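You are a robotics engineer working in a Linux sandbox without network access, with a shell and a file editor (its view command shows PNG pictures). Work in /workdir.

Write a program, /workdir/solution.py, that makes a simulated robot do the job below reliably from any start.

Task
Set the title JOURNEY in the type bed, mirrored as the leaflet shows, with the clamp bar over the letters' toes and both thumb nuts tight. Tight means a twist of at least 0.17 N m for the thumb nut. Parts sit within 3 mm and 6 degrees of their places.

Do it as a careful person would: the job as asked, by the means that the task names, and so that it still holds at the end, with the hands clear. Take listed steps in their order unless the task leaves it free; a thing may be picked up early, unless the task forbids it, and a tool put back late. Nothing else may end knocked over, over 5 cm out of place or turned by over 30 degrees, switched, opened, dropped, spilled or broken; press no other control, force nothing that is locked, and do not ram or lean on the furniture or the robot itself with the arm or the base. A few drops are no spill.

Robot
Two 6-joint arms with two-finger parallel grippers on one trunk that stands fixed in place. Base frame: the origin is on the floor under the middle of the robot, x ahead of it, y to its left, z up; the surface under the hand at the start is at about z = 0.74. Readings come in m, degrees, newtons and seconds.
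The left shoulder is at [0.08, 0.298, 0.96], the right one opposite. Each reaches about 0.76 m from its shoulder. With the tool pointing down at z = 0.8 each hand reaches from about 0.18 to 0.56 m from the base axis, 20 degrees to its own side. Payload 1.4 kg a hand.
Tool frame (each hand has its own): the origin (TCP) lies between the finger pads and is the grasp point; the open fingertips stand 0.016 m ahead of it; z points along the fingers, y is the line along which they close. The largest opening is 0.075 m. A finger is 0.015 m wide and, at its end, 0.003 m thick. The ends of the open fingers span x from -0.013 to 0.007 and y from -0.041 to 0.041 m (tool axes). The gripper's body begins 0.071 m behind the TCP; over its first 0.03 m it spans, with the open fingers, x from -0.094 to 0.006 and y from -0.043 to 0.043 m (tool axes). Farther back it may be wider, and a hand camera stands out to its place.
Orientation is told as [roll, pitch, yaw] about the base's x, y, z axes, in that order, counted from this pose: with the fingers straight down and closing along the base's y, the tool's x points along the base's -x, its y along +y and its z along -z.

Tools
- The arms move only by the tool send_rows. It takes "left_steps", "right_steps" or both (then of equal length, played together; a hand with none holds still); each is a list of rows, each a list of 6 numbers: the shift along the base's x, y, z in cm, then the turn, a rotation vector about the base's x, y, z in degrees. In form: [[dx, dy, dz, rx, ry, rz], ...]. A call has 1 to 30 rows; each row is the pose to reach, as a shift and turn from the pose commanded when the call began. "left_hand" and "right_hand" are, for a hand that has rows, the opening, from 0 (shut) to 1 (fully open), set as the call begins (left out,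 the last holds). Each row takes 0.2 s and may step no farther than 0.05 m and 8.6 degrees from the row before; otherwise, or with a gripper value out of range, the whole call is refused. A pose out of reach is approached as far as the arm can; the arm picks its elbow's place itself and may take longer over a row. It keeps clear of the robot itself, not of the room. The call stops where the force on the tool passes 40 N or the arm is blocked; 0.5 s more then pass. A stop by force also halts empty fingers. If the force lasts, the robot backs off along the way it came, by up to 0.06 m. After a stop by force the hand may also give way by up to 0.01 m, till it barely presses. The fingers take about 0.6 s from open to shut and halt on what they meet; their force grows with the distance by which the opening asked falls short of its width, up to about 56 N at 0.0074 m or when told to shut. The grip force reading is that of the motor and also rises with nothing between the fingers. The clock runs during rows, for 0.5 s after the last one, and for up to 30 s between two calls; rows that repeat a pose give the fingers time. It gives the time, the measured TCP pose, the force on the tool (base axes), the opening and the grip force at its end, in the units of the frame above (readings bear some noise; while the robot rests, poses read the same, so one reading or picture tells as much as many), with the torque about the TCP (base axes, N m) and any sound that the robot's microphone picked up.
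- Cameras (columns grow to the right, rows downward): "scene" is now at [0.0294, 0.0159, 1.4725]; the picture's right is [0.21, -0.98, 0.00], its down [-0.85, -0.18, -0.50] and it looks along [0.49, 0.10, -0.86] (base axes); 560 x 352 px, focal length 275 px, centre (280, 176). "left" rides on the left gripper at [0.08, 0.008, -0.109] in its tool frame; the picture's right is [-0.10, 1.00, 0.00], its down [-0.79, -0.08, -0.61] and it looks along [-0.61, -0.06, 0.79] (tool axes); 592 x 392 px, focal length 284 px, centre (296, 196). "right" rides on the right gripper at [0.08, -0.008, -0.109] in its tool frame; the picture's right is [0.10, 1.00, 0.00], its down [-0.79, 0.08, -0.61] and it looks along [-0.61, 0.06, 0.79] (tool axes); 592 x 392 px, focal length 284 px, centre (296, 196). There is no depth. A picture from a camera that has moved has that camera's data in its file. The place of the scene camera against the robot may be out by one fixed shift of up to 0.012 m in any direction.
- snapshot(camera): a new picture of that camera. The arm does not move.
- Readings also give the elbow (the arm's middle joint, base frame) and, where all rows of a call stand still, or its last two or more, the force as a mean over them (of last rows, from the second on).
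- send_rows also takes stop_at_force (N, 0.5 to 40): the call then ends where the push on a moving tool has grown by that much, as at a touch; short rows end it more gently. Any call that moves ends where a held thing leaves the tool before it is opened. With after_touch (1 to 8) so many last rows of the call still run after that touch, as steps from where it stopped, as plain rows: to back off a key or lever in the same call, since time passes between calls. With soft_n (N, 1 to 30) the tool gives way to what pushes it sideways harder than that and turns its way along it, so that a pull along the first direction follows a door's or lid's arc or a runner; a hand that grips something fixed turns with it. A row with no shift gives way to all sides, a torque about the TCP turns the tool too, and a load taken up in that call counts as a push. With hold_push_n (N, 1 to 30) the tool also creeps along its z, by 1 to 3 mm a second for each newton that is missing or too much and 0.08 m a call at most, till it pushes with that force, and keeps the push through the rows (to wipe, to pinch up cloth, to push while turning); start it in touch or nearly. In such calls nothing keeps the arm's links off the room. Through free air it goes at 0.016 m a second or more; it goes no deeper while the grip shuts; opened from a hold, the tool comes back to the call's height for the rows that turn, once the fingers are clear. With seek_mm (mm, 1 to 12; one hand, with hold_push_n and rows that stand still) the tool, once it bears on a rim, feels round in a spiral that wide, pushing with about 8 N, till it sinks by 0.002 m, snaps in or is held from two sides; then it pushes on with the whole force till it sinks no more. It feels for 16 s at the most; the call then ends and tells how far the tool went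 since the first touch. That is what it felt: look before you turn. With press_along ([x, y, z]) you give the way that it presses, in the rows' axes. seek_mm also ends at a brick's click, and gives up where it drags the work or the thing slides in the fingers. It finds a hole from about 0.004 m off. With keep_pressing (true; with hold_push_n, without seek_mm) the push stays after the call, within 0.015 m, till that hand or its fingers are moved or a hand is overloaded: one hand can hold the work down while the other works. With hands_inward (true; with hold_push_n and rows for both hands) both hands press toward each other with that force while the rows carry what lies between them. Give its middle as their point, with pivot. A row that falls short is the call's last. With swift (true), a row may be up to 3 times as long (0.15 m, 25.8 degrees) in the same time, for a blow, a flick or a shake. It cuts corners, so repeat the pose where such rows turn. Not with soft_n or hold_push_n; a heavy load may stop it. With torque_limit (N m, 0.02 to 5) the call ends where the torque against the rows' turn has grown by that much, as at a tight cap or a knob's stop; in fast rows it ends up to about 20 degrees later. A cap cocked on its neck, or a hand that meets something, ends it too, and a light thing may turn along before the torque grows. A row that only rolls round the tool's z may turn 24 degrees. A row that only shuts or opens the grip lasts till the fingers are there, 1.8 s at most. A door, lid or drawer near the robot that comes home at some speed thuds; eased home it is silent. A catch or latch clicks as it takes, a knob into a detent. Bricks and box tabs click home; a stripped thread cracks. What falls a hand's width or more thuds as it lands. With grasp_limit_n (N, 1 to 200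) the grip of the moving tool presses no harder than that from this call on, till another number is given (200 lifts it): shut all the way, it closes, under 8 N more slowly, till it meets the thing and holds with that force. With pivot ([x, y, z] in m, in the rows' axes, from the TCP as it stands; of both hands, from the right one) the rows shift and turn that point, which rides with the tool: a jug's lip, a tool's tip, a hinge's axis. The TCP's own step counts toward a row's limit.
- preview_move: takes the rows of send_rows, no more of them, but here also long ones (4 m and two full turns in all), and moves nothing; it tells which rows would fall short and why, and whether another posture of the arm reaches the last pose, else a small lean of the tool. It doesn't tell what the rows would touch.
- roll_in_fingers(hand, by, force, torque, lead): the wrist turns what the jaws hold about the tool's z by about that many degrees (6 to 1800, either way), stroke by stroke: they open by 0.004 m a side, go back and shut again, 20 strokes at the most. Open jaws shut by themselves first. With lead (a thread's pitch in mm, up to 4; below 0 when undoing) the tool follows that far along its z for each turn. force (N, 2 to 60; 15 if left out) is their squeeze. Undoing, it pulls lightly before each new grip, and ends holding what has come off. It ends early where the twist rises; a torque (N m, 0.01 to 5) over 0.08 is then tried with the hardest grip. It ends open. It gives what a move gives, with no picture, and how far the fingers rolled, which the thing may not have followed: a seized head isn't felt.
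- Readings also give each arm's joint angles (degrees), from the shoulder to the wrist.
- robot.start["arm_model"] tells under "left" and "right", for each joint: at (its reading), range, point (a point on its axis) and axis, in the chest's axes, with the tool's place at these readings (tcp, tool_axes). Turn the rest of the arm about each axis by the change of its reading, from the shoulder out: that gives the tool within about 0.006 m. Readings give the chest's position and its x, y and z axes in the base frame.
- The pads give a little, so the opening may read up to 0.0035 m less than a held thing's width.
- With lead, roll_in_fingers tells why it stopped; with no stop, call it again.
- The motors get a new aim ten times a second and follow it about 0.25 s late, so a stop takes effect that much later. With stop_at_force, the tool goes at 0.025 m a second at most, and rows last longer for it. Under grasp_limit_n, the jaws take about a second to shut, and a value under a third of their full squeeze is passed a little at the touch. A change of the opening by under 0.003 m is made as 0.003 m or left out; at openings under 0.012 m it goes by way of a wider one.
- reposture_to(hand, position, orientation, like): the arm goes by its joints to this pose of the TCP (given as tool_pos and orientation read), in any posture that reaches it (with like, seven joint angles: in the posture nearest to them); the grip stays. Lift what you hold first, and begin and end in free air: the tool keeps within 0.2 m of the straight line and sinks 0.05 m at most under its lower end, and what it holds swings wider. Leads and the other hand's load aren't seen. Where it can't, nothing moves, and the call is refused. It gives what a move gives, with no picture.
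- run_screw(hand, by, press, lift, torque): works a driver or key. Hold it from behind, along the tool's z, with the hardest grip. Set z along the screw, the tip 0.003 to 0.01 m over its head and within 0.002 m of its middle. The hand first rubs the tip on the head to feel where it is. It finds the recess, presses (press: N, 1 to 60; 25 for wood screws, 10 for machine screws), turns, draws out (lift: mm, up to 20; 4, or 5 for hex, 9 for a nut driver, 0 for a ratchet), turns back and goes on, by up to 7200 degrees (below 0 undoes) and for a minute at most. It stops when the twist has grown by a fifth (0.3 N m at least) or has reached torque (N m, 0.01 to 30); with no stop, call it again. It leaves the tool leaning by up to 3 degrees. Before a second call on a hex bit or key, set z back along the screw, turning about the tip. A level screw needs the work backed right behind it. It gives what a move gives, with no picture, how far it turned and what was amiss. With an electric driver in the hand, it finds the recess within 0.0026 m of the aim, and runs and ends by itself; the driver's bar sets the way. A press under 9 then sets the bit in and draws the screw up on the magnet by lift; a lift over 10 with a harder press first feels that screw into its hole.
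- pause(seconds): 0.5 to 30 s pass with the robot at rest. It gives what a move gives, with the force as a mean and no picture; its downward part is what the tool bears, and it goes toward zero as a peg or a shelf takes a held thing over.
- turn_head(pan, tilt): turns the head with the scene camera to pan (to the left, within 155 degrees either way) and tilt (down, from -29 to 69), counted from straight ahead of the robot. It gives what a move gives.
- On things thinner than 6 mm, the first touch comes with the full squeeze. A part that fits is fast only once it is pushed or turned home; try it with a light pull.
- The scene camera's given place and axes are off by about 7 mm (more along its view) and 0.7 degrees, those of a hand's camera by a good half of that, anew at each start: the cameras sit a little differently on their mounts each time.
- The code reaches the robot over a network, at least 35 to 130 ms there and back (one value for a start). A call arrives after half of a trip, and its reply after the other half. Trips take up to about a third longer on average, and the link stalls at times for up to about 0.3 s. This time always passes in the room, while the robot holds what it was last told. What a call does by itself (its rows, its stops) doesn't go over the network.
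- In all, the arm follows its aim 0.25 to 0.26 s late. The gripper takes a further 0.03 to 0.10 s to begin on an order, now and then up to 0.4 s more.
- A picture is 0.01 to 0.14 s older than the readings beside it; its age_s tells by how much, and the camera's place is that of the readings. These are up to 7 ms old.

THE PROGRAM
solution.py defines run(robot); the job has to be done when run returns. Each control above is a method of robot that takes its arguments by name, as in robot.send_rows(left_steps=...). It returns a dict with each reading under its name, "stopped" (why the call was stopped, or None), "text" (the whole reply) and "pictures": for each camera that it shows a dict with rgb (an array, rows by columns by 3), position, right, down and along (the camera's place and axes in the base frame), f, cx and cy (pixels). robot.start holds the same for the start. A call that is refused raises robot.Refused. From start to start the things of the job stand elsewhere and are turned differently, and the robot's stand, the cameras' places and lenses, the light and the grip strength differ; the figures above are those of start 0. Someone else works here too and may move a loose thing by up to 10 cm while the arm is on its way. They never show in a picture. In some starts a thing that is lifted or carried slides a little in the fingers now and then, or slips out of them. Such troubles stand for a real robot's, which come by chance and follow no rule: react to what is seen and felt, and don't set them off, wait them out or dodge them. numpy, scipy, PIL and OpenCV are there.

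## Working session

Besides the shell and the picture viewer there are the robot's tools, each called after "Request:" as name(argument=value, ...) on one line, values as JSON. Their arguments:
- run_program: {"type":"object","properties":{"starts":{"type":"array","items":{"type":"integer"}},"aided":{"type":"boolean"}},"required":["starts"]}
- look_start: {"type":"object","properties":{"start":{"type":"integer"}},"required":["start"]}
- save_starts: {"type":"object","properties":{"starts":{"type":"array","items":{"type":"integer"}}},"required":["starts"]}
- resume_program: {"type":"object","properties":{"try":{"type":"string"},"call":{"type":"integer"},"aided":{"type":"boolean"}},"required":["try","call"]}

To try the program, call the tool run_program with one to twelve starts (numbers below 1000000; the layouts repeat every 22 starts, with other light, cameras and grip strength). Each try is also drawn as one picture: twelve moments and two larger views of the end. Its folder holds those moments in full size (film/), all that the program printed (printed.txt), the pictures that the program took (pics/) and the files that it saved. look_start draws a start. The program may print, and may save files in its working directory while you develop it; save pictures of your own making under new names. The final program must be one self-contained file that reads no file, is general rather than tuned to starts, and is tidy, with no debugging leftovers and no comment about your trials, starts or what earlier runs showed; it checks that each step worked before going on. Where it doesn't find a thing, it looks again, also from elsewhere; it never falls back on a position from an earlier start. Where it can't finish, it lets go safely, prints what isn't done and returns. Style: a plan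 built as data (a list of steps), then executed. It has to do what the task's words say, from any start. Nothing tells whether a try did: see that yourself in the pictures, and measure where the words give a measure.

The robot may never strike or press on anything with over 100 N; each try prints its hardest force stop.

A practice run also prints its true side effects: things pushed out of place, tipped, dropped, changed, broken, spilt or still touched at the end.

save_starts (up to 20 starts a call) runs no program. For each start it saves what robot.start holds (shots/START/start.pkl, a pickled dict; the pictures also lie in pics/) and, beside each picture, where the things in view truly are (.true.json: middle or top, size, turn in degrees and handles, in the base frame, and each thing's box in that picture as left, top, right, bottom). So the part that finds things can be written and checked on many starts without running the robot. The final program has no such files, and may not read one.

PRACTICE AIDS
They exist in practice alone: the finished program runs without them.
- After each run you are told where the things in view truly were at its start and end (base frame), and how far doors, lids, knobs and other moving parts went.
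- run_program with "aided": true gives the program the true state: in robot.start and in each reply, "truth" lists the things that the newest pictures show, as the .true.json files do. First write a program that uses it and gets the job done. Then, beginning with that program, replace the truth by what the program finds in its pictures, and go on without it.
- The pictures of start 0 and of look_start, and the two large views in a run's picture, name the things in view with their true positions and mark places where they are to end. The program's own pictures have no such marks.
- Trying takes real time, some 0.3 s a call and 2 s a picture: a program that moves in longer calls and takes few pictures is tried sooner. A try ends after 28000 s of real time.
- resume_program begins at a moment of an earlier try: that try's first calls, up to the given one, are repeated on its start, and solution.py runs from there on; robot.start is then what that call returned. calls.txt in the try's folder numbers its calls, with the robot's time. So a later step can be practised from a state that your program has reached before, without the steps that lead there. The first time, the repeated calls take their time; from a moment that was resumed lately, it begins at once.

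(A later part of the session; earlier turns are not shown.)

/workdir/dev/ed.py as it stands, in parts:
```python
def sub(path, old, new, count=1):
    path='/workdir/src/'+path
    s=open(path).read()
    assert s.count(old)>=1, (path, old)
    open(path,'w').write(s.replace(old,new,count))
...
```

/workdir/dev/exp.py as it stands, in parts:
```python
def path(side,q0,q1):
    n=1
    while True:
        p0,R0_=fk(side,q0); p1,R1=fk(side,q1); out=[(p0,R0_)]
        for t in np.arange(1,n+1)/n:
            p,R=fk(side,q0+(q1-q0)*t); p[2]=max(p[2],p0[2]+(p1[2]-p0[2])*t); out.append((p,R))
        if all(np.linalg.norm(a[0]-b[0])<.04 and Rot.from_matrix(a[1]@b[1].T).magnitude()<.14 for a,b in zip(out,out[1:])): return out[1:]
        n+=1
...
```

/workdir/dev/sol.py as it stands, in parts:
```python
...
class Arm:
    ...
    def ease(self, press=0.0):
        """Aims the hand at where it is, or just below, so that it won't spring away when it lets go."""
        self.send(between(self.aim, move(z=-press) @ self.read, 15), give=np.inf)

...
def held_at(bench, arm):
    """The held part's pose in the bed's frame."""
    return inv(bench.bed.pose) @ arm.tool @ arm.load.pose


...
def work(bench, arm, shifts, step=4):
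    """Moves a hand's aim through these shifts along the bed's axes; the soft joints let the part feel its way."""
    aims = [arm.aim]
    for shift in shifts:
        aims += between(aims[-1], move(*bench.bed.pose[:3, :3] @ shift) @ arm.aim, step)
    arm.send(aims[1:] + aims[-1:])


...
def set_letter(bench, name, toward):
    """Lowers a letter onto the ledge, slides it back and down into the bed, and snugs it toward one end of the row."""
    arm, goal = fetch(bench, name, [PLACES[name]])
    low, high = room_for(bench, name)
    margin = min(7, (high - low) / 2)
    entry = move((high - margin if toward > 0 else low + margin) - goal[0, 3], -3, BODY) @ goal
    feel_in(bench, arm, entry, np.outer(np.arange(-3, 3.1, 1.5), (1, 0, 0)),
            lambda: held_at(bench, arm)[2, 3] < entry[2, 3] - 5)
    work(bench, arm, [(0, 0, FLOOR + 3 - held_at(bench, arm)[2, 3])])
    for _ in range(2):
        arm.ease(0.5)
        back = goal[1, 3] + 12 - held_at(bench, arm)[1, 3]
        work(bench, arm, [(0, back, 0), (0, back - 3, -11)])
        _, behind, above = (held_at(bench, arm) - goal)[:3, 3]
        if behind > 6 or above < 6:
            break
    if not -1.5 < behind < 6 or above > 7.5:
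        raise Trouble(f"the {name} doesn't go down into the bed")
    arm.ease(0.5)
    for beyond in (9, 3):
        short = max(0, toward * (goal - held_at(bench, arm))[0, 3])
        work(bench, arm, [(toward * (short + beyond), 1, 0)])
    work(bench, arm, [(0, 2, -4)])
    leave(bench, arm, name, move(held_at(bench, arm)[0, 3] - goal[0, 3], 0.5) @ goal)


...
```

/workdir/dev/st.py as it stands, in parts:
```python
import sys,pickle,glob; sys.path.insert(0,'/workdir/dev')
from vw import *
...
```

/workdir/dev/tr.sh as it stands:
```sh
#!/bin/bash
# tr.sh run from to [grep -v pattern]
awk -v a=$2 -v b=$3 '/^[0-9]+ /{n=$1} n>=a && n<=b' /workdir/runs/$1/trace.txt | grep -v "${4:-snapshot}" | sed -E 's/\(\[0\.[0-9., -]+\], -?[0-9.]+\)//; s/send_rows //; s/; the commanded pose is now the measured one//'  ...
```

```bash
cd /workdir; W=200 dev/tr.sh 038_start91 195 222; echo; W=200 dev/tr.sh 038_start119 325 352
```

```text
195 15r[-0.1, -0.25, 0.99, -1.5, -7.72, -87.59] left_hand=0.493 [0.2969, 0.226, 0.8149] [-0.1, -0.1, 0.4] 0.0369 
196 2r[0.1, -0.05, 0.02, 0.08, -0.15, -2.3] left_hand=0.493 [0.2976, 0.2245, 0.8155] [0.2, 0.3, 0.1] 0.0369 
   # look U:1.02@[298, 229, 753]/0 N:0.95@[339, 164, 750]/0
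198 5r[0.37, 0.15, -2.15, -0.17, 0.02, -0.6] [0.3031, 0.2259, 0.7957] [0.5, -0.8, 0.5] 0.0369 
199 2r[-0.12, 0.01, -0.12, 0.05, 0.35, 0.0] [0.3023, 0.226, 0.7947] [-0.8, 0.1, -0.7] 0.0369 
   # reach miss [-0.0, -0.2, -0.4, 1.0, -0.0, 0.7] lag [-0.1, 0.4, 0.1, -0.9, 0.7, -1.6]
200 5r[-0.1, 0.0, -2.28, 0.06, 0.22, 0.4] [0.3009, 0.2259, 0.7718] [-0.4, -0.4, 1.0] 0.0369 
   # reach miss [-0.0, 0.1, -0.3, -0.4, -0.1, -0.1] lag [-0.1, 0.4, 0.4, -0.5, 0.8, -1.4]
201 3r[0.0, -0.0, 0.0, -0.0, 0.0, -0.0] grasp_limit_n=25 left_hand=0.0 [0.2997, 0.2259, 0.7709] [0.8, 0.4, 0.1] 0.0252 
202 5r[-0.08, -0.08, 3.67, 0.15, -0.16, -0.28] [0.2981, 0.2265, 0.8056] [0.0, 0.3, -1.5] 0.0252 
   # load U 0.86 change [0.0, -0.3, 0.0, -0.4, 0.1, -2.0] gap 25.2 z 788.2 [0.297, 0.225, 0.786]
204 20r[3.83, -31.42, 1.8, 0.6, -3.04, 46.66] [0.3385, -0.0872, 0.827] [0.4, -0.3, -0.5] 0.0252 
205 2r[0.0, -0.0, -0.58, 0.0, 0.0, -0.0] [0.3395, -0.0883, 0.8224] [-0.6, -0.2, -0.2] 0.0252 
206 2r[-0.11, 0.0, -0.22, 0.17, 0.14, 0.08] [0.3388, -0.0889, 0.8208] [-0.2, -0.2, 0.5] 0.0252 
   # reach miss [-0.2, -0.2, -0.1, 0.9, -0.7, 1.6] lag [0.4, 0.3, 0.2, -2.0, 0.7, -3.8]
   # load U 0.84 change [0.0, -1.2, -0.1, -0.2, -0.0, 2.7] gap 25.2 z 802.6 [0.338, -0.09, 0.798]
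   # bed True 0.81 [351.2, -78.9, 742.1] -178.72 0.1  ('load in bed', [0.2, 1.6, -0.1, 16.0, 11.4, 49.1])
208 3r[-0.09, 0.01, -0.85, 0.21, 1.6, 0.12] [0.3366, -0.0885, 0.8104] [-0.2, 1.2, 1.0] 0.0252 
   # reach miss [0.3, -0.1, 0.1, -1.3, 0.3, -1.9] lag [0.2, 0.5, 0.1, -0.7, 0.4, -1.9]
   # load U 0.83 change [-0.0, -1.0, -0.1, 0.6, -0.0, -1.0] gap 25.2 z 793.1 [0.334, -0.089, 0.787]
   # bed True 0.81 [352.1, -78.7, 742.0] -178.85 0.07  ('load in bed', [-0.2, 1.0, 0.3, 20.2, 10.8, 39.7])
210 2r[0.2, -0.01, -0.22, -0.13, 0.73, -0.18] [0.3371, -0.0891, 0.8077] [-1.1, -0.3, -0.1] 0.0252 
211 2r[0.17, 0.03, -0.03, -0.17, 0.17, -0.18] [0.3378, -0.0892, 0.808] [-4.0, 4.2, -0.7] 0.0252 
212 2r[0.12, 0.04, -0.05, -0.25, -0.04, 0.24] [0.3402, -0.0888, 0.8065] [-0.7, 1.7, 0.1] 0.0252 
213 2r[-0.05, 0.01, 0.05, 0.09, -0.2, -0.12] [0.3399, -0.0879, 0.8049] [0.8, 0.3, -0.2] 0.0252 
214 2r[-0.03, -0.05, 0.16, 0.02, -0.19, -0.12] [0.339, -0.0869, 0.8043] [-2.5, 3.2, -0.2] 0.0252 
   # reach miss [0.3, 0.2, 0.1, -0.5, 1.8, -3.0] lag [-0.3, -0.3, -0.1, 1.1, -1.1, 3.2]
215 8r[0.0, 0.0, -1.92, 0.0, 0.0, -0.0] [0.3405, -0.0895, 0.7918] [-1.8, 2.4, 1.6] 0.0252 
   # held [0.4, 0.4, -0.0, 16.6, 12.1, 21.1] lag [0.3, 0.3, 0.0, -0.4, 1.5, -3.5]
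216 3r[0.0, 0.0, -0.61, 0.0, -0.0, 0.0] [0.3404, -0.0896, 0.7918] [-0.1, -1.1, 3.0] 0.0252 
   # held [0.5, 0.4, -0.0, 16.7, 12.3, 21.2] lag [0.4, 0.3, 0.0, -0.3, 1.6, -9.6]
217 1r[0.03, -0.16, 0.91, -0.39, -0.28, -0.02] [0.3401, -0.0897, 0.7926] [1.8, -2.0, 1.6] 0.0252 
218 8r[0.02, -1.07, -1.1, 0.0, 0.0, 0.0] [0.3471, -0.1044, 0.7966] [-0.5, 1.4, 3.9] 0.0252 
   # held [2.0, 2.2, -0.1, 9.3, 28.1, 26.3] lag [1.5, 1.8, 0.1, -6.5, 4.1, -16.3]
   # PRINT Trying to set the U: the U doesn't go down into the bed.
219 pause seconds=0.5 [0.2198, -0.5296, 0.9498] [0.3, 0.2, 0.2] 0.0189 
220 2r[0.64, -0.4, 1.62, -1.51, -1.81, -0.07] [0.3482, -0.1047, 0.7971] [-0.8, 1.2, -0.1] 0.0252 
221 4r[-0.05, 0.17, 3.03, 0.1, -0.01, 0.1] [0.3461, -0.1024, 0.8278] [-0.1, -0.6, -0.3] 0.0252 
222 22r[-4.75, 32.72, 0.13, 1.54, 3.58, -0.01] [0.2973, 0.2232, 0.8259] [0.4, -0.2, 0.1] 0.0252 

   # look Y:0.72@[610, 88, 756]/25
326 6r[2.03, 1.27, -1.51, 0.91, 1.92, 1.97] [0.5861, 0.067, 0.7904] [-1.7, -0.1, 1.1] 0.0363 
327 2r[0.06, -0.14, 0.1, -0.04, 0.34, -0.17] [0.5869, 0.0659, 0.7916] [-3.7, 3.4, 0.8] 0.0363 
   # reach miss [0.1, -0.1, 0.0, -0.0, 0.9, -0.2] lag [0.2, 0.3, 0.2, 0.4, -0.3, -1.2]
328 5r[1.3, 0.7, -1.56, -0.02, 0.04, -0.03] [0.6003, 0.0717, 0.7779] [-1.8, 1.5, 0.3] 0.0363 
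329 2r[-0.03, 0.08, -0.14, 0.01, 0.09, -0.09] [0.5993, 0.0723, 0.7737] [0.1, -0.4, 0.0] 0.0363 
330 2r[0.04, 0.04, 0.16, -0.12, -0.08, -0.12] [0.5991, 0.0732, 0.7741] [-0.3, 0.4, -1.1] 0.0363 
331 2r[0.06, -0.02, 0.13, -0.15, -0.14, -0.12] [0.5998, 0.0725, 0.7771] [-1.9, 0.6, 0.4] 0.0363 
   # reach miss [0.1, 0.0, 0.2, -0.1, -0.4, 1.1] lag [-0.2, 0.1, -0.3, 1.3, 1.2, -0.8]
332 3r[-0.0, 0.0, -0.0, -0.0, 0.0, 0.0] grasp_limit_n=25 left_hand=0.0 [0.5995, 0.0727, 0.7756] [0.3, 0.6, -0.3] 0.0253 
333 4r[-0.19, -0.08, 3.53, 0.12, -0.1, -0.13] [0.5982, 0.0736, 0.8053] [1.8, -0.1, -0.7] 0.0253 
   # load Y 0.76 change [0.3, -0.2, -0.1, -1.4, 0.0, -0.8] gap 25.3 z 786.8 [0.608, 0.086, 0.786]
335 20r[-19.17, -15.24, 1.72, -23.87, 5.03, -40.81] [0.4091, -0.0778, 0.8255] [0.5, -1.0, -1.1] 0.0253 
336 2r[0.0, -0.0, -0.67, -0.0, 0.0, -0.0] [0.4097, -0.0779, 0.8235] [0.5, -0.9, 0.1] 0.0253 
337 2r[-0.15, -0.12, -0.09, -0.0, -0.0, -0.22] [0.408, -0.0791, 0.8225] [0.2, -1.0, 0.5] 0.0253 
   # reach miss [-0.0, -0.1, 0.1, 0.5, 0.4, 0.3] lag [0.0, 0.1, -0.3, -2.0, -1.6, -1.3]
   # load Y 0.76 change [0.1, 7.5, 0.1, -0.5, -0.0, 3.6] gap 25.3 z 800.8 [0.416, -0.075, 0.801]
   # bed True 0.62 [379.4, -39.5, 741.1] 141.17 0.2  ('load in bed', [-0.3, -7.4, 0.2, -53.3, 9.6, 48.3])
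339 2r[-0.23, 0.06, 0.05, -3.42, -3.92, -0.13] [0.4034, -0.0776, 0.8157] [0.1, 1.4, -0.3] 0.0251 
340 3r[0.13, -0.06, 0.75, -2.05, -2.18, 0.16] [0.4041, -0.0796, 0.8246] [2.2, -1.7, -0.4] 0.0251 
   # reach miss [-0.3, 0.1, -0.2, -0.6, -1.4, 1.4] lag [-0.3, -0.5, 0.1, 0.9, -1.1, 4.5]
   # load Y 0.79 change [0.1, -7.5, 0.0, 1.0, 0.1, -4.4] gap 25.1 z 806.8 [0.414, -0.076, 0.804]
   # bed True 0.64 [379.6, -40.0, 742.0] 141.48 0.17  ('load in bed', [0.4, 7.5, -0.6, -51.4, 12.6, 53.5])
342 3r[0.56, -0.28, -0.17, 5.02, 5.64, 0.56] [0.4088, -0.0842, 0.8283] [-0.9, 1.0, 0.4] 0.0251 
343 2r[0.09, 0.18, -0.54, 0.45, 0.57, 0.2] [0.41, -0.0819, 0.8228] [-0.2, -0.3, 0.1] 0.0251 
   # reach miss [0.1, -0.0, 0.1, 0.4, 0.5, -0.1] lag [0.0, 0.1, 0.2, 1.4, 0.1, -0.7]
   # load Y 0.75 change [-0.1, 7.4, -0.1, -1.2, -0.1, 4.8] gap 25.1 z 800.9 [0.417, -0.079, 0.801]
   # bed True 0.53 [380.8, -37.8, 741.0] 141.45 0.18  ('load in bed', [-0.1, -7.5, 0.3, -56.9, 13.0, 48.5])
345 3r[-0.41, 0.58, 0.04, -4.77, -5.79, -0.22] [0.4058, -0.0755, 0.8173] [1.1, -0.3, -0.2] 0.0251 
346 2r[0.01, -0.06, 0.59, -0.54, -0.79, -0.18] [0.4059, -0.0758, 0.8243] [-0.2, 0.3, -0.3] 0.0251 
   # reach miss [-0.3, -0.2, 0.2, 0.0, 0.2, 1.1] lag [-0.2, -0.5, -0.2, 1.6, -0.7, 4.0]
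   # load Y 0.8 change [0.1, -7.4, -0.0, 1.1, 0.1, -4.6] gap 25.1 z 806.5 [0.416, -0.073, 0.804]
   # bed True 0.63 [379.8, -39.6, 741.8] 141.21 0.24  ('load in bed', [0.1, 7.9, 0.3, -50.9, 8.5, 53.5])
348 3r[0.38, -0.63, -0.16, 5.01, 6.05, -0.37] [0.4099, -0.0833, 0.8274] [-1.5, -0.1, -0.2] 0.0251 
349 2r[-0.01, 0.08, -0.33, 0.27, 0.52, 0.37] [0.4099, -0.0822, 0.8239] [0.1, 1.1, 0.3] 0.0251 
   # reach miss [-0.0, -0.1, -0.2, 0.2, -0.1, 1.2] lag [0.0, 0.2, 0.4, 1.2, 0.2, -0.5]
   # load Y 0.76 change [-0.0, 7.4, -0.0, -1.2, -0.1, 4.7] gap 25.1 z 802.0 [0.417, -0.079, 0.803]
   # bed True 0.56 [380.7, -38.1, 740.9] 141.42 0.22  ('load in bed', [-0.1, -7.4, -0.3, -57.1, 13.2, 49.7])
   # PRINT Trying to set the Y: the Y couldn't be lined up with the bed.
351 pause seconds=0.5 [0.2208, -0.5303, 0.9499] [-0.6, -0.1, 0.2] 0.0189 
352 1r[-0.13, -0.03, 0.06, -0.02, -0.16, -0.37] [0.4088, -0.0824, 0.8232] [0.9, -0.3, 0.0] 0.0251 
```

```bash
cd /workdir; W=220 dev/tr.sh 038_start126 415 500 | grep -E "#" | cut -c1-230; cat dev/sheet.py
```

```text
   # reach miss [-0.1, 0.0, 0.1, -1.0, 1.0, -0.7] lag [0.4, -0.0, -0.1, -0.9, 1.3, -2.7]
   # plan E [344.0, 168.0, 751.5] w 26.0 tilt 0 grip [6.0, -0.0, 31.2] [0.0, 0.0, -1.0] drop None
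   # look E:0.97@[339, 166, 752]/0 N:0.97@[519, 208, 756]/0
   # reach miss [-0.3, 0.1, -0.1, 0.2, -0.4, 0.1] lag [0.0, 0.1, 0.0, -0.7, -0.0, -2.7]
   # reach miss [-0.0, -0.1, 0.1, 0.1, -0.4, -0.2] lag [0.1, 0.2, -0.1, -0.8, 0.4, -2.5]
   # load E 0.84 change [-0.3, 1.2, 0.3, -2.5, -0.0, 1.0] gap 25.2 z 783.2 [0.34, 0.166, 0.785]
   # reach miss [-0.1, 0.1, 0.0, -0.2, 0.8, -0.8] lag [0.2, 0.1, -0.0, -1.0, -0.6, -1.2]
   # load E 0.87 change [0.0, -0.2, 0.1, 0.7, 0.1, -1.1] gap 25.2 z 803.0 [0.394, 0.003, 0.803]
   # bed True 0.76 [361.0, -0.4, 739.7] -164.08 0.08  ('load in bed', [0.1, 0.2, 0.2, -31.8, 8.5, 51.9])
   # reach miss [-0.0, -0.1, 0.1, 0.1, -0.1, 0.1] lag [0.2, 0.1, -0.1, -1.7, 0.2, -0.9]
   # load E 0.91 change [0.2, -0.5, 0.0, 0.9, 0.1, -1.5] gap 25.2 z 803.3 [0.395, 0.001, 0.801]
   # bed True 0.8 [361.4, -0.6, 740.5] -164.19 0.08  ('load in bed', [0.2, 0.5, 0.2, -31.6, 10.9, 51.3])
   # reach miss [0.0, -0.2, -0.1, -1.3, 0.5, 1.4] lag [0.2, 0.2, -0.0, -0.3, -0.3, -2.2]
   # load E 0.87 change [0.1, 0.7, 0.0, -0.9, -0.1, 1.6] gap 25.2 z 792.2 [0.395, 0.001, 0.792]
   # bed True 0.77 [361.2, 0.3, 739.5] -164.05 0.08  ('load in bed', [0.1, -0.5, -0.3, -32.3, 11.3, 41.3])
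   # reach miss [0.2, -0.1, 0.2, 0.3, 0.4, -0.6] lag [0.1, 0.3, 0.0, -0.7, -0.5, -3.2]
   # held [-0.1, 0.1, 0.2, -32.7, 11.9, 23.3] lag [0.1, 0.3, 0.0, -0.7, 0.9, -3.4]
   # held [-0.0, 0.1, 0.2, -32.3, 11.9, 17.9] lag [0.2, 0.3, 0.0, -0.4, 1.0, -6.2]
   # held [-1.5, -0.2, 0.2, -31.7, 15.6, 12.9] lag [-1.3, -0.8, -0.0, 2.4, -6.3, -6.3]
   # held [-2.2, -0.7, 0.2, -41.4, 13.5, 14.6] lag [-0.5, -0.6, -0.0, 6.0, -1.3, -2.1]
   # held [-2.6, -1.3, 0.1, -42.0, 13.1, 14.4] lag [-0.8, -1.3, 0.1, 8.4, -1.8, -1.9]
   # held [-2.7, -1.4, 0.1, -41.9, 13.2, 13.3] lag [-0.9, -1.4, 0.1, 8.9, -3.6, -4.7]
   # bed True 0.78 [361.2, 0.1, 739.7] -163.36 0.08  
   # part E [-0.7, -1.0, -1.4, 0.7, 0.1, 3.3] 0.57
   # bed True 0.78 [361.3, -0.7, 742.1] -163.48 0.22  
   # part E [0.1, -0.2, -0.6, -0.8, -0.0, 1.3] 0.39
   # bed True 0.8 [361.8, 0.1, 739.9] -163.11 0.18  
   # part E [0.0, 0.2, -0.3, -0.3, 0.2, 1.4] 0.44
   # PRINT Trying to set the E: not in place: E.
   # STEP 3 have the bed in order
   # bed True 0.72 [360.5, -0.6, 741.8] -163.18 0.31  
   # part J [-1.4, 0.7, 0.1, 1.0, 0.6, 0.1] 1.15
   # part O [-1.9, -0.5, 0.5, 0.7, 0.9, 1.1] 1.17
   # part U [-1.1, -0.7, -0.2, 0.3, 1.1, 1.2] 1.11
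   # part R [-2.8, -0.3, -0.0, -0.8, -0.2, -2.0] 1.22
   # part Y [-1.5, 1.0, -0.5, -1.2, -0.4, -1.7] 1.17
   # look E:1.10@[394, -4, 766]/1 A:0.81@[482, 129, 764]/1 16:0.58@[455, 107, 762]/156
   # plan E [394.5, -3.5, 765.9] w 26.0 tilt 1 grip [3.0, -0.0, 31.2] [0.0, 0.0, -1.0] drop None
   # look 16:0.58@[455, 107, 762]/156 E:1.06@[395, -3, 767]/0
   # reach miss [0.2, 0.1, 0.1, -0.1, -0.2, -0.3] lag [-0.2, -0.5, -0.3, 0.9, -0.6, 0.3]
   # reach miss [0.0, -0.0, -0.2, -0.6, 0.5, -0.5] lag [0.1, -0.2, 0.3, 1.1, -0.4, 0.3]
   # load E 0.83 change [-0.6, 1.9, 0.7, -1.2, -0.1, 4.8] gap 25.2 z 796.1 [0.395, -0.002, 0.796]
   # reach miss [-0.0, 0.1, 0.0, -0.6, 0.3, -0.4] lag [0.1, 0.1, -0.2, 0.2, 0.4, -1.1]
   # STEP 9 set the E
   # plan E [344.0, 168.0, 751.5] w 26.0 tilt 0 grip [6.0, -0.0, 31.2] [0.0, 0.0, -1.0] drop None
   # look E:0.98@[342, 168, 751]/0
   # reach miss [-0.2, 0.1, -0.3, -0.0, -0.0, 0.2] lag [0.1, 0.2, 0.2, -0.1, -0.2, -1.8]
   # reach miss [-0.1, 0.3, -0.1, 0.1, -0.0, 0.3] lag [0.2, -0.1, 0.3, -0.3, -0.2, -2.1]
import sys,cv2,numpy as np,glob
# sheet.py run n1 n2 ... [crop=x0,y0,x1,y1] [cols=3] [s=scale]
run=sys.argv[1]; o=dict(crop='292,130,892,580',cols='3',s='0.75'); ns=[]
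for a in sys.argv[2:]:
    if '=' in a: k,v=a.split('='); o[k]=v
    else: ns.append(a)
x0,y0,x1,y1=map(int,o['crop'].split(',')); cols=int(o['cols']); ims=[]
for n in ns:
    im=cv2.imread(f'runs/{run}/dbg_{int(n):04d}.jpg')[y0:y1,x0:x1]
    im=cv2.resize(im,None,fx=float(o['s']),fy=float(o['s']),interpolation=cv2.INTER_AREA if float(o['s'])<1 else cv2.INTER_CUBIC); cv2.putText(im,n,(5,20),0,.7,(0,255,255),2); ims.append(im)
while len(ims)%cols: ims.append(ims[0]*0)
cv2.imwrite('/tmp/sheet.png',np.vstack([np.hstack(ims[i:i+cols]) for i in range(0,len(ims),cols)]))
```

```bash
cd /workdir; cat > /tmp/e5.py <<'E'
import sys; sys.path.insert(0,'/workdir/dev')
from ed import *
sub('k_steps.py','''        arm.ease(0.5)
        back = goal[1, 3] + 12 - held_at(bench, arm)[1, 3]
        work(bench, arm, [(0, back, 0), (0, back - 3, -11)])''','''        arm.ease(2.5)
        back = goal[1, 3] + 12 - held_at(bench, arm)[1, 3]
        work(bench, arm, [(0, back, 0), (0, back - 3, -9)])''')
E
python3 /tmp/e5.py; ./build.sh dev/hooks.py /tmp/opt.py; python3 -c "import ast;ast.parse(open('/workdir/solution.py').read())"; awk 'length>120' dev/sol.py; rm -rf src_039; cp -r src src_039
```

```text
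(no output)
```

Request:
run_program(starts=[130,131,132,133,134,136,137,138,139,140,124,127], aided=true)

```text
start 130: the program ran to its end; ended at 1466 s after 792 calls; force stops 0; side effects: none; picture: runs/039_start130/film.png
truly, at the start (base frame, m): type bed middle [0.454, -0.021, 0.758], turned -2.0 degrees; wood letter middle [0.449, 0.228, 0.76], turned -115.0 degrees; wood letter middle [0.415, 0.319, 0.76], turned 87.0 degrees; wood letter middle [0.571, 0.172, 0.76], turned -86.0 degrees; wood letter middle [0.538, 0.251, 0.76], turned -11.0 degrees; wood letter middle [0.3, 0.305, 0.752], turned 64.0 degrees; wood letter middle [0.54, 0.369, 0.749], turned -52.0 degrees; wood letter middle [0.626, 0.239, 0.752], turned -31.0 degrees; clamp bar middle [0.519, -0.269, 0.763], turned 88.0 degrees; thumb nut middle [0.425, -0.265, 0.757], turned -80.0 degrees; thumb nut middle [0.468, -0.422, 0.751], turned -69.0 degrees; spare letter middle [0.497, 0.3, 0.76], turned -87.0 degrees; clamp board middle [0.473, -0.29, 0.744], turned -91.0 degrees; spare letter middle [0.433, 0.18, 0.76], turned -96.0 degrees; letter board middle [0.5, 0.24, 0.744], turned -90.0 degrees
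truly, at the end (base frame, m): type bed middle [0.365, -0.059, 0.758], turned -1.0 degrees; wood letter middle [0.429, -0.049, 0.764], turned -1.0 degrees; wood letter middle [0.41, -0.049, 0.764], turned -1.0 degrees; wood letter middle [0.388, -0.048, 0.764], turned -1.0 degrees; wood letter middle [0.368, -0.048, 0.764], turned -1.0 degrees; wood letter middle [0.347, -0.047, 0.764], turned -1.0 degrees; wood letter middle [0.327, -0.047, 0.764], turned -1.0 degrees; wood letter middle [0.305, -0.047, 0.764], turned -1.0 degrees; clamp bar middle [0.364, -0.074, 0.772], turned 179.0 degrees; thumb nut middle [0.466, -0.075, 0.774], turned 20.0 degrees; thumb nut middle [0.264, -0.072, 0.774], turned 84.0 degrees; clamp board middle [0.473, -0.29, 0.744], turned -91.0 degrees; spare letter middle [0.497, 0.3, 0.76], turned -87.0 degrees; spare letter middle [0.433, 0.18, 0.76], turned -96.0 degrees; letter board middle [0.5, 0.24, 0.744], turned -90.0 degrees
Done. [792]
end; wall 2224 cpu 131

start 131: the program ran to its end; ended at 968 s after 508 calls; force stops 0; side effects: none; picture: runs/039_start131/film.png
truly, at the start (base frame, m): type bed middle [0.478, 0.03, 0.758], turned -59.0 degrees; wood letter middle [0.298, 0.349, 0.752], turned -113.0 degrees; wood letter middle [0.449, 0.345, 0.76], turned 166.0 degrees; wood letter middle [0.561, 0.349, 0.76], turned -83.0 degrees; wood letter middle [0.61, 0.336, 0.757], turned -133.0 degrees; wood letter middle [0.372, 0.306, 0.751], turned 179.0 degrees; wood letter middle [0.566, 0.175, 0.749], turned -50.0 degrees; wood letter middle [0.491, 0.262, 0.76], turned -93.0 degrees; clamp bar middle [0.431, -0.339, 0.763], turned -163.0 degrees; thumb nut middle [0.394, -0.14, 0.757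], turned 47.0 degrees; thumb nut middle [0.51, -0.199, 0.757], turned -67.0 degrees; spare letter middle [0.497, 0.35, 0.76], turned -87.0 degrees; clamp board middle [0.464, -0.24, 0.744], turned -80.0 degrees; letter board middle [0.5, 0.29, 0.744], turned -90.0 degrees; spare letter middle [0.433, 0.23, 0.76], turned -96.0 degrees
truly, at the end (base frame, m): type bed middle [0.396, 0.014, 0.758], turned -59.0 degrees; wood letter middle [0.439, -0.035, 0.764], turned -59.0 degrees; wood letter middle [0.429, -0.019, 0.764], turned -59.0 degrees; wood letter middle [0.418, -0.001, 0.764], turned -59.0 degrees; wood letter middle [0.407, 0.017, 0.764], turned -59.0 degrees; wood letter middle [0.372, 0.306, 0.751], turned 179.0 degrees; wood letter middle [0.326, 0.178, 0.749], turned -91.0 degrees; wood letter middle [0.377, 0.067, 0.764], turned -59.0 degrees; thumb nut middle [0.394, -0.14, 0.757], turned 47.0 degrees; spare letter middle [0.433, 0.23, 0.76], turned -96.0 degrees; clamp board middle [0.464, -0.24, 0.744], turned -80.0 degrees; letter board middle [0.5, 0.29, 0.744], turned -90.0 degrees; title leaflet middle [0.745, 0.132, 0.873], turned -88.0 degrees; spare letter middle [0.497, 0.35, 0.76], turned -87.0 degrees
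Trying to set the E: something keeps the fingers from the letter 16 wide. [364]
Trying to set the E: something keeps the fingers from the letter 16 wide. [386]
Trying to set the E: something keeps the fingers from the letter 16 wide. [408]
Trying to set the E: something keeps the fingers from the letter 16 wide. [429]
Trying to set the E: something keeps the fingers from the letter 16 wide. [451]
Trying to set the E: something keeps the fingers from the letter 16 wide. [473]
Trying to set the E: something keeps the fingers from the letter 16 wide. [497]
Not done: set the E; set the N; check the row; lay the clamp bar; check the row under the bar; put on the first nut; tighten the first nut; put on the second nut; tighten the second nut; check the whole; take the hands away [508]
end; wall 1297 cpu 152

start 132: the program ran to its end; ended at 1317 s after 691 calls; force stops 0; side effects: none; picture: runs/039_start132/film.png
truly, at the start (base frame, m): type bed middle [0.434, 0.05, 0.758], turned -65.0 degrees; wood letter middle [0.388, 0.272, 0.756], turned 68.0 degrees; wood letter middle [0.305, 0.268, 0.752], turned 107.0 degrees; wood letter middle [0.511, 0.282, 0.76], turned -59.0 degrees; wood letter middle [0.556, 0.197, 0.76], turned 49.0 degrees; wood letter middle [0.341, 0.376, 0.752], turned 146.0 degrees; wood letter middle [0.55, 0.334, 0.76], turned -140.0 degrees; wood letter middle [0.589, 0.26, 0.76], turned 14.0 degrees; clamp bar middle [0.44, -0.123, 0.763], turned 2.0 degrees; thumb nut middle [0.525, -0.168, 0.757], turned 100.0 degrees; thumb nut middle [0.472, -0.205, 0.757], turned 157.0 degrees; clamp board middle [0.465, -0.232, 0.744], turned -90.0 degrees; spare letter middle [0.497, 0.35, 0.76], turned -87.0 degrees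; spare letter middle [0.433, 0.23, 0.76], turned -96.0 degrees; letter board middle [0.5, 0.29, 0.744], turned -90.0 degrees
truly, at the end (base frame, m): type bed middle [0.434, 0.05, 0.758], turned -65.0 degrees; wood letter middle [0.471, -0.003, 0.764], turned -65.0 degrees; wood letter middle [0.463, 0.014, 0.764], turned -65.0 degrees; wood letter middle [0.454, 0.034, 0.764], turned -65.0 degrees; wood letter middle [0.445, 0.052, 0.764], turned -65.0 degrees; wood letter middle [0.437, 0.071, 0.764], turned -65.0 degrees; wood letter middle [0.427, 0.09, 0.764], turned -65.0 degrees; wood letter middle [0.418, 0.109, 0.764], turned -65.0 degrees; clamp bar middle [0.42, 0.044, 0.772], turned -65.0 degrees; thumb nut middle [0.464, -0.047, 0.774], turned -174.0 degrees; thumb nut middle [0.378, 0.135, 0.774], turned -110.0 degrees; spare letter middle [0.497, 0.35, 0.76], turned -87.0 degrees; spare letter middle [0.433, 0.23, 0.76], turned -96.0 degrees; letter board middle [0.5, 0.29, 0.744], turned -90.0 degrees; clamp board middle [0.465, -0.232, 0.744], turned -90.0 degrees; den door knob middle [0.248, -0.941, 0.935], turned to -0.0 degrees (shut 0.0, open 50.0)
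truly, parts that move: den door knob turns from 0 (shut) to 50 (open) degrees: -0 at the start, -0 to -0 on the way, -0 at the end
Done. [691]
end; wall 2012 cpu 109

start 133: the program ran to its end; ended at 1530 s after 831 calls; force stops 0; side effects: none; picture: runs/039_start133/film.png
truly, at the start (base frame, m): type bed middle [0.429, -0.084, 0.758], turned 170.0 degrees; wood letter middle [0.489, 0.146, 0.76], turned -93.0 degrees; wood letter middle [0.434, 0.13, 0.76], turned -75.0 degrees; wood letter middle [0.56, 0.177, 0.76], turned -9.0 degrees; wood letter middle [0.589, 0.042, 0.757], turned -139.0 degrees; wood letter middle [0.242, 0.117, 0.752], turned -36.0 degrees; wood letter middle [0.544, 0.099, 0.76], turned -135.0 degrees; wood letter middle [0.477, 0.068, 0.76], turned 59.0 degrees; clamp bar middle [0.486, -0.496, 0.763], turned -175.0 degrees; thumb nut middle [0.494, -0.244, 0.752], turned -5.0 degrees; clamp board middle [0.474, -0.386, 0.744], turned -89.0 degrees; spare letter middle [0.49, 0.206, 0.76], turned -88.0 degrees; letter board middle [0.492, 0.146, 0.744], turned -91.0 degrees; spare letter middle [0.425, 0.087, 0.76], turned -97.0 degrees
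truly, at the end (base frame, m): type bed middle [0.341, -0.067, 0.758], turned 170.0 degrees; wood letter middle [0.276, -0.067, 0.764], turned 170.0 degrees; wood letter middle [0.295, -0.07, 0.764], turned 170.0 degrees; wood letter middle [0.316, -0.074, 0.764], turned 170.0 degrees; wood letter middle [0.336, -0.078, 0.764], turned 170.0 degrees; wood letter middle [0.356, -0.081, 0.764], turned 171.0 degrees; wood letter middle [0.377, -0.085, 0.764], turned 170.0 degrees; wood letter middle [0.398, -0.088, 0.764], turned 170.0 degrees; clamp bar middle [0.344, -0.052, 0.772], turned -10.0 degrees; thumb nut middle [0.443, -0.07, 0.774], turned -7.0 degrees; thumb nut middle [0.244, -0.035, 0.774], turned 68.0 degrees; clamp board middle [0.474, -0.387, 0.744], turned -89.0 degrees
Done. [831]
end; wall 2354 cpu 138

start 134: the program ran to its end; ended at 1278 s after 710 calls; force stops 0; side effects: none; picture: runs/039_start134/film.png
truly, at the start (base frame, m): type bed middle [0.441, -0.011, 0.758], turned 86.0 degrees; wood letter middle [0.341, 0.219, 0.752], turned -50.0 degrees; wood letter middle [0.402, 0.315, 0.76], turned -100.0 degrees; wood letter middle [0.585, 0.181, 0.76], turned 111.0 degrees; wood letter middle [0.494, 0.184, 0.76], turned 172.0 degrees; wood letter middle [0.471, 0.243, 0.76], turned -46.0 degrees; wood letter middle [0.59, 0.246, 0.76], turned -145.0 degrees; wood letter middle [0.597, 0.131, 0.755], turned 95.0 degrees; clamp bar middle [0.541, -0.368, 0.763], turned 10.0 degrees; thumb nut middle [0.513, -0.226, 0.757], turned -94.0 degrees; thumb nut middle [0.381, -0.286, 0.752], turned 85.0 degrees; clamp board middle [0.463, -0.283, 0.744], turned -86.0 degrees; spare letter middle [0.497,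 0.3, 0.76], turned -87.0 degrees; spare letter middle [0.433, 0.18, 0.76], turned -96.0 degrees; letter board middle [0.5, 0.24, 0.744], turned -90.0 degrees
truly, at the end (base frame, m): type bed middle [0.441, -0.01, 0.758], turned 86.0 degrees; wood letter middle [0.435, 0.054, 0.764], turned 86.0 degrees; wood letter middle [0.433, 0.035, 0.764], turned 86.0 degrees; wood letter middle [0.432, 0.014, 0.764], turned 86.0 degrees; wood letter middle [0.43, -0.006, 0.764], turned 85.0 degrees; wood letter middle [0.429, -0.028, 0.764], turned 87.0 degrees; wood letter middle [0.428, -0.049, 0.764], turned 86.0 degrees; wood letter middle [0.426, -0.069, 0.764], turned 86.0 degrees; clamp bar middle [0.456, -0.011, 0.772], turned 86.0 degrees; thumb nut middle [0.463, 0.089, 0.774], turned 168.0 degrees; thumb nut middle [0.448, -0.112, 0.774], turned -42.0 degrees; clamp board middle [0.463, -0.283, 0.744], turned -86.0 degrees; spare letter middle [0.497, 0.3, 0.76], turned -87.0 degrees; letter board middle [0.5, 0.24, 0.744], turned -90.0 degrees; spare letter middle [0.433, 0.18, 0.76], turned -96.0 degrees
Done. [710]
end; wall 1934 cpu 111

start 136: the program ran to its end; ended at 1626 s after 899 calls; force stops 0; side effects: none; picture: runs/039_start136/film.png
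truly, at the start (base frame, m): type bed middle [0.452, 0.09, 0.758], turned -79.0 degrees; wood letter middle [0.449, 0.422, 0.76], turned -10.0 degrees; wood letter middle [0.284, 0.35, 0.752], turned 148.0 degrees; wood letter middle [0.541, 0.427, 0.76], turned 158.0 degrees; wood letter middle [0.476, 0.315, 0.76], turned -163.0 degrees; wood letter middle [0.338, 0.34, 0.752], turned -134.0 degrees; wood letter middle [0.584, 0.334, 0.76], turned -64.0 degrees; wood letter middle [0.595, 0.232, 0.756], turned -105.0 degrees; clamp bar middle [0.459, -0.148, 0.763], turned 144.0 degrees; thumb nut middle [0.405, -0.303, 0.757], turned -4.0 degrees; thumb nut middle [0.462, -0.3, 0.757], turned -38.0 degrees; clamp board middle [0.469, -0.209, 0.744], turned -96.0 degrees; spare letter middle [0.497, 0.4, 0.76], turned -87.0 degrees; spare letter middle [0.433, 0.28, 0.76], turned -96.0 degrees; letter board middle [0.5, 0.34, 0.744], turned -90.0 degrees
truly, at the end (base frame, m): type bed middle [0.376, 0.062, 0.758], turned -79.0 degrees; wood letter middle [0.4, 0.002, 0.764], turned -79.0 degrees; wood letter middle [0.396, 0.02, 0.764], turned -79.0 degrees; wood letter middle [0.392, 0.041, 0.764], turned -79.0 degrees; wood letter middle [0.388, 0.061, 0.764], turned -79.0 degrees; wood letter middle [0.384, 0.081, 0.764], turned -79.0 degrees; wood letter middle [0.38, 0.103, 0.764], turned -79.0 degrees; wood letter middle [0.376, 0.123, 0.764], turned -79.0 degrees; clamp bar middle [0.362, 0.059, 0.772], turned 101.0 degrees; thumb nut middle [0.343, 0.159, 0.774], turned 28.0 degrees; thumb nut middle [0.382, -0.04, 0.774], turned -42.0 degrees; spare letter middle [0.497, 0.4, 0.76], turned -87.0 degrees; den door knob middle [0.248, -0.891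, 0.935], turned to -0.0 degrees (shut 0.0, open 50.0); spare letter middle [0.433, 0.28, 0.76], turned -96.0 degrees; letter board middle [0.5, 0.34, 0.744], turned -90.0 degrees; clamp board middle [0.469, -0.209, 0.744], turned -96.0 degrees
truly, parts that move: den door knob turns from 0 (shut) to 50 (open) degrees: -0 at the start, -0 to -0 on the way, -0 at the end; den door turns from 0 (shut) to 100 (open) degrees: 75.4 at the start, 75.4 to 75.4 on the way, 75.4 at the end
Trying to set the O: the left arm was held up (stopped in row 8 (left hand): the held thing left the tool; the commanded pose is now the measured one). [122]
Trying to set the N: the left fingers shut to 31 mm on something 26 mm wide. [434]
Trying to have the bed in order: not in place: E. [448]
Done. [899]
end; wall 2397 cpu 179

start 137: the program ran to its end; ended at 1414 s after 748 calls; force stops 0; side effects: none; picture: runs/039_start137/film.png
truly, at the start (base frame, m): type bed middle [0.477, -0.013, 0.758], turned 103.0 degrees; wood letter middle [0.479, 0.227, 0.76], turned -86.0 degrees; wood letter middle [0.402, 0.27, 0.76], turned -86.0 degrees; wood letter middle [0.606, 0.358, 0.75], turned -114.0 degrees; wood letter middle [0.561, 0.18, 0.76], turned -88.0 degrees; wood letter middle [0.387, 0.331, 0.756], turned 37.0 degrees; wood letter middle [0.611, 0.193, 0.756], turned 119.0 degrees; wood letter middle [0.48, 0.159, 0.76], turned -174.0 degrees; clamp bar middle [0.496, -0.192, 0.763], turned 14.0 degrees; thumb nut middle [0.446, -0.383, 0.757], turned -93.0 degrees; thumb nut middle [0.41, -0.299, 0.757], turned -152.0 degrees; clamp board middle [0.457, -0.285, 0.744], turned -89.0 degrees; spare letter middle [0.497, 0.3, 0.76], turned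 -87.0 degrees; spare letter middle [0.433, 0.18, 0.76], turned -96.0 degrees; letter board middle [0.5, 0.24, 0.744], turned -90.0 degrees
truly, at the end (base frame, m): type bed middle [0.373, -0.028, 0.758], turned 103.0 degrees; wood letter middle [0.348, 0.032, 0.764], turned 103.0 degrees; wood letter middle [0.352, 0.013, 0.764], turned 103.0 degrees; wood letter middle [0.357, -0.008, 0.764], turned 103.0 degrees; wood letter middle [0.361, -0.027, 0.764], turned 103.0 degrees; wood letter middle [0.366, -0.049, 0.764], turned 103.0 degrees; wood letter middle [0.37, -0.069, 0.764], turned 103.0 degrees; wood letter middle [0.375, -0.089, 0.764], turned 103.0 degrees; clamp bar middle [0.387, -0.024, 0.772], turned -77.0 degrees; thumb nut middle [0.41, -0.123, 0.774], turned -99.0 degrees; thumb nut middle [0.364, 0.074, 0.774], turned -165.0 degrees; clamp board middle [0.457, -0.285, 0.744], turned -89.0 degrees; spare letter middle [0.497, 0.3, 0.76], turned -87.0 degrees
Done. [748]
end; wall 2112 cpu 123

start 138: the program ran to its end; ended at 1525 s after 781 calls; force stops 0; side effects: none; picture: runs/039_start138/film.png
truly, at the start (base frame, m): type bed middle [0.396, 0.027, 0.758], turned -85.0 degrees; wood letter middle [0.29, 0.292, 0.752], turned -145.0 degrees; wood letter middle [0.4, 0.411, 0.751], turned -38.0 degrees; wood letter middle [0.617, 0.178, 0.75], turned 153.0 degrees; wood letter middle [0.536, 0.409, 0.75], turned -90.0 degrees; wood letter middle [0.427, 0.347, 0.76], turned 168.0 degrees; wood letter middle [0.44, 0.18, 0.756], turned 32.0 degrees; wood letter middle [0.542, 0.245, 0.76], turned 171.0 degrees; clamp bar middle [0.508, -0.24, 0.763], turned -92.0 degrees; thumb nut middle [0.433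, -0.216, 0.757], turned -45.0 degrees; thumb nut middle [0.432, -0.353, 0.757], turned 151.0 degrees; spare letter middle [0.433, 0.23, 0.76], turned -96.0 degrees; letter board middle [0.5, 0.29, 0.744], turned -90.0 degrees; spare letter middle [0.497, 0.35, 0.76], turned -87.0 degrees; clamp board middle [0.475, -0.239, 0.744], turned -92.0 degrees; title leaflet middle [0.703, -0.077, 0.873], turned -93.0 degrees
truly, at the end (base frame, m): type bed middle [0.396, 0.027, 0.758], turned -85.0 degrees; wood letter middle [0.413, -0.035, 0.764], turned -85.0 degrees; wood letter middle [0.411, -0.016, 0.764], turned -85.0 degrees; wood letter middle [0.409, 0.005, 0.764], turned -85.0 degrees; wood letter middle [0.407, 0.025, 0.764], turned -85.0 degrees; wood letter middle [0.406, 0.045, 0.764], turned -85.0 degrees; wood letter middle [0.404, 0.067, 0.764], turned -85.0 degrees; wood letter middle [0.402, 0.088, 0.764], turned -85.0 degrees; clamp bar middle [0.381, 0.027, 0.772], turned -85.0 degrees; thumb nut middle [0.391, -0.075, 0.774], turned -55.0 degrees; thumb nut middle [0.373, 0.127, 0.774], turned -171.0 degrees; spare letter middle [0.497, 0.35, 0.76], turned -87.0 degrees; spare letter middle [0.432, 0.23, 0.76], turned -96.0 degrees; letter board middle [0.5, 0.29, 0.744], turned -90.0 degrees; den door knob middle [0.248, -0.941, 0.935], turned to -0.0 degrees (shut 0.0, open 50.0); clamp board middle [0.475, -0.239, 0.744], turned -92.0 degrees
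truly, parts that move: den door knob turns from 0 (shut) to 50 (open) degrees: -0 at the start, -0 to -0 on the way, -0 at the end
Done. [781]
end; wall 2257 cpu 163

start 139: the program ran to its end; ended at 1846 s after 917 calls; force stops 0; side effects: none; picture: runs/039_start139/film.png
truly, at the start (base frame, m): type bed middle [0.54, 0.009, 0.758], turned 172.0 degrees; wood letter middle [0.547, 0.19, 0.76], turned -92.0 degrees; wood letter middle [0.461, 0.236, 0.76], turned -166.0 degrees; wood letter middle [0.641, 0.261, 0.76], turned 85.0 degrees; wood letter middle [0.54, 0.08, 0.75], turned 86.0 degrees; wood letter middle [0.399, 0.169, 0.752], turned 136.0 degrees; wood letter middle [0.642, 0.129, 0.76], turned -140.0 degrees; wood letter middle [0.641, 0.193, 0.76], turned 122.0 degrees; clamp bar middle [0.558, -0.235, 0.763], turned -74.0 degrees; thumb nut middle [0.442, -0.305, 0.749], turned -99.0 degrees; thumb nut middle [0.461, -0.395, 0.749], turned 3.0 degrees; clamp board middle [0.521, -0.298, 0.744], turned -77.0 degrees; spare letter middle [0.483, 0.13, 0.76], turned -96.0 degrees; spare letter middle [0.547, 0.25, 0.76], turned -87.0 degrees
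truly, at the end (base frame, m): type bed middle [0.356, 0.052, 0.758], turned 170.0 degrees; wood letter middle [0.291, 0.051, 0.764], turned 170.0 degrees; wood letter middle [0.31, 0.048, 0.764], turned 170.0 degrees; wood letter middle [0.331, 0.044, 0.764], turned 170.0 degrees; wood letter middle [0.351, 0.041, 0.764], turned 170.0 degrees; wood letter middle [0.372, 0.037, 0.764], turned 170.0 degrees; wood letter middle [0.393, 0.033, 0.764], turned 170.0 degrees; wood letter middle [0.413, 0.03, 0.764], turned 170.0 degrees; clamp bar middle [0.359, 0.066, 0.772], turned -10.0 degrees; thumb nut middle [0.458, 0.048, 0.774], turned -52.0 degrees; thumb nut middle [0.259, 0.083, 0.774], turned 54.0 degrees; clamp board middle [0.521, -0.298, 0.744], turned -77.0 degrees
Trying to set the R: the R couldn't be taken the right way up. [311]
Done. [917]
end; wall 2712 cpu 225

start 140: the program ran to its end; ended at 1329 s after 720 calls; force stops 0; side effects: none; picture: runs/039_start140/film.png
truly, at the start (base frame, m): type bed middle [0.475, -0.008, 0.758], turned 22.0 degrees; wood letter middle [0.306, 0.254, 0.752], turned 127.0 degrees; wood letter middle [0.394, 0.343, 0.756], turned 42.0 degrees; wood letter middle [0.549, 0.32, 0.76], turned 2.0 degrees; wood letter middle [0.596, 0.276, 0.76], turned -7.0 degrees; wood letter middle [0.497, 0.245, 0.76], turned -119.0 degrees; wood letter middle [0.571, 0.221, 0.76], turned 163.0 degrees; wood letter middle [0.503, 0.18, 0.76], turned 94.0 degrees; clamp bar middle [0.534, -0.262, 0.761], turned -78.0 degrees; thumb nut middle [0.412, -0.413, 0.757], turned 76.0 degrees; thumb nut middle [0.464, -0.364, 0.757], turned -132.0 degrees; clamp board middle [0.458, -0.293, 0.744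], turned -88.0 degrees; spare letter middle [0.497, 0.3, 0.76], turned -87.0 degrees; spare letter middle [0.433, 0.18, 0.76], turned -96.0 degrees; letter board middle [0.5, 0.24, 0.744], turned -90.0 degrees
truly, at the end (base frame, m): type bed middle [0.352, -0.056, 0.758], turned 25.0 degrees; wood letter middle [0.406, -0.019, 0.764], turned 25.0 degrees; wood letter middle [0.388, -0.027, 0.764], turned 25.0 degrees; wood letter middle [0.369, -0.036, 0.764], turned 25.0 degrees; wood letter middle [0.351, -0.044, 0.764], turned 25.0 degrees; wood letter middle [0.331, -0.054, 0.764], turned 26.0 degrees; wood letter middle [0.312, -0.062, 0.764], turned 25.0 degrees; wood letter middle [0.294, -0.071, 0.764], turned 25.0 degrees; clamp bar middle [0.36, -0.069, 0.772], turned 25.0 degrees; thumb nut middle [0.45, -0.026, 0.774], turned -16.0 degrees; thumb nut middle [0.267, -0.112, 0.774], turned -49.0 degrees; clamp board middle [0.458, -0.293, 0.744], turned -88.0 degrees; spare letter middle [0.497, 0.3, 0.76], turned -87.0 degrees; letter board middle [0.5, 0.24, 0.744], turned -90.0 degrees; spare letter middle [0.433, 0.18, 0.76], turned -96.0 degrees
Done. [720]
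end; wall 2054 cpu 99

start 124: the program ran to its end; ended at 1412 s after 724 calls; force stops 0; side effects: none; picture: runs/039_start124/film.png
truly, at the start (base frame, m): type bed middle [0.421, -0.123, 0.758], turned 85.0 degrees; wood letter middle [0.362, 0.142, 0.752], turned 5.0 degrees; wood letter middle [0.312, 0.246, 0.752], turned -121.0 degrees; wood letter middle [0.58, 0.205, 0.76], turned -26.0 degrees; wood letter middle [0.531, 0.022, 0.75], turned -88.0 degrees; wood letter middle [0.274, 0.134, 0.752], turned 148.0 degrees; wood letter middle [0.585, 0.094, 0.76], turned -30.0 degrees; wood letter middle [0.445, 0.032, 0.756], turned -8.0 degrees; clamp bar middle [0.501, -0.462, 0.763], turned -101.0 degrees; thumb nut middle [0.408, -0.487, 0.757], turned 23.0 degrees; thumb nut middle [0.447, -0.31, 0.757], turned 169.0 degrees; clamp board middle [0.467, -0.402, 0.744], turned -91.0 degrees; spare letter middle [0.497, 0.2, 0.76], turned -87.0 degrees; spare letter middle [0.433, 0.08, 0.76], turned -96.0 degrees; letter board middle [0.5, 0.14, 0.744], turned -90.0 degrees; title leaflet middle [0.736, -0.117, 0.873], turned -86.0 degrees
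truly, at the end (base frame, m): type bed middle [0.323, -0.083, 0.758], turned 85.0 degrees; wood letter middle [0.318, -0.019, 0.764], turned 85.0 degrees; wood letter middle [0.316, -0.038, 0.764], turned 85.0 degrees; wood letter middle [0.314, -0.059, 0.764], turned 85.0 degrees; wood letter middle [0.312, -0.079, 0.764], turned 85.0 degrees; wood letter middle [0.31, -0.101, 0.764], turned 85.0 degrees; wood letter middle [0.308, -0.121, 0.764], turned 85.0 degrees; wood letter middle [0.307, -0.142, 0.764], turned 85.0 degrees; clamp bar middle [0.338, -0.085, 0.772], turned -95.0 degrees; thumb nut middle [0.346, 0.016, 0.774], turned 0.0 degrees; thumb nut middle [0.328, -0.185, 0.774], turned 90.0 degrees; clamp board middle [0.467, -0.402, 0.744], turned -91.0 degrees
Done. [724]
end; wall 2058 cpu 128

start 127: the program ran to its end; ended at 1677 s after 808 calls; force stops 0; side effects: none; picture: runs/039_start127/film.png
truly, at the start (base frame, m): type bed middle [0.443, 0.127, 0.758], turned 176.0 degrees; wood letter middle [0.399, 0.341, 0.752], turned -174.0 degrees; wood letter middle [0.349, 0.338, 0.752], turned -167.0 degrees; wood letter middle [0.588, 0.341, 0.76], turned 170.0 degrees; wood letter middle [0.586, 0.22, 0.75], turned 57.0 degrees; wood letter middle [0.428, 0.441, 0.751], turned 160.0 degrees; wood letter middle [0.64, 0.461, 0.749], turned -59.0 degrees; wood letter middle [0.531, 0.305, 0.76], turned -79.0 degrees; clamp bar middle [0.492, -0.088, 0.763], turned 176.0 degrees; thumb nut middle [0.435, -0.16, 0.751], turned -160.0 degrees; thumb nut middle [0.475, -0.23, 0.757], turned 61.0 degrees; clamp board middle [0.51, -0.165, 0.744], turned -98.0 degrees; spare letter middle [0.547, 0.4, 0.76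], turned -87.0 degrees; spare letter middle [0.483, 0.28, 0.76], turned -96.0 degrees; letter board middle [0.55, 0.34, 0.744], turned -90.0 degrees
truly, at the end (base frame, m): type bed middle [0.367, 0.103, 0.758], turned 175.0 degrees; wood letter middle [0.302, 0.098, 0.764], turned 175.0 degrees; wood letter middle [0.321, 0.096, 0.764], turned 175.0 degrees; wood letter middle [0.343, 0.094, 0.764], turned 175.0 degrees; wood letter middle [0.363, 0.092, 0.764], turned 175.0 degrees; wood letter middle [0.384, 0.09, 0.764], turned 175.0 degrees; wood letter middle [0.405, 0.088, 0.764], turned 174.0 degrees; wood letter middle [0.425, 0.086, 0.764], turned 175.0 degrees; clamp bar middle [0.369, 0.118, 0.772], turned 174.0 degrees; thumb nut middle [0.268, 0.127, 0.774], turned 150.0 degrees; thumb nut middle [0.469, 0.108, 0.774], turned 31.0 degrees; den door knob middle [0.298, -0.891, 0.935], turned to -0.0 degrees (shut 0.0, open 50.0); spare letter middle [0.547, 0.4, 0.76], turned -87.0 degrees; spare letter middle [0.483, 0.28, 0.76], turned -96.0 degrees; letter board middle [0.55, 0.34, 0.744], turned -90.0 degrees
truly, parts that move: den door turns from 0 (shut) to 100 (open) degrees: 75.4 at the start, 75.4 to 75.4 on the way, 75.4 at the end; den door knob turns from 0 (shut) to 50 (open) degrees: -0 at the start, -0 to -0 on the way, -0 at the end
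Done. [808]
end; wall 2424 cpu 227
```

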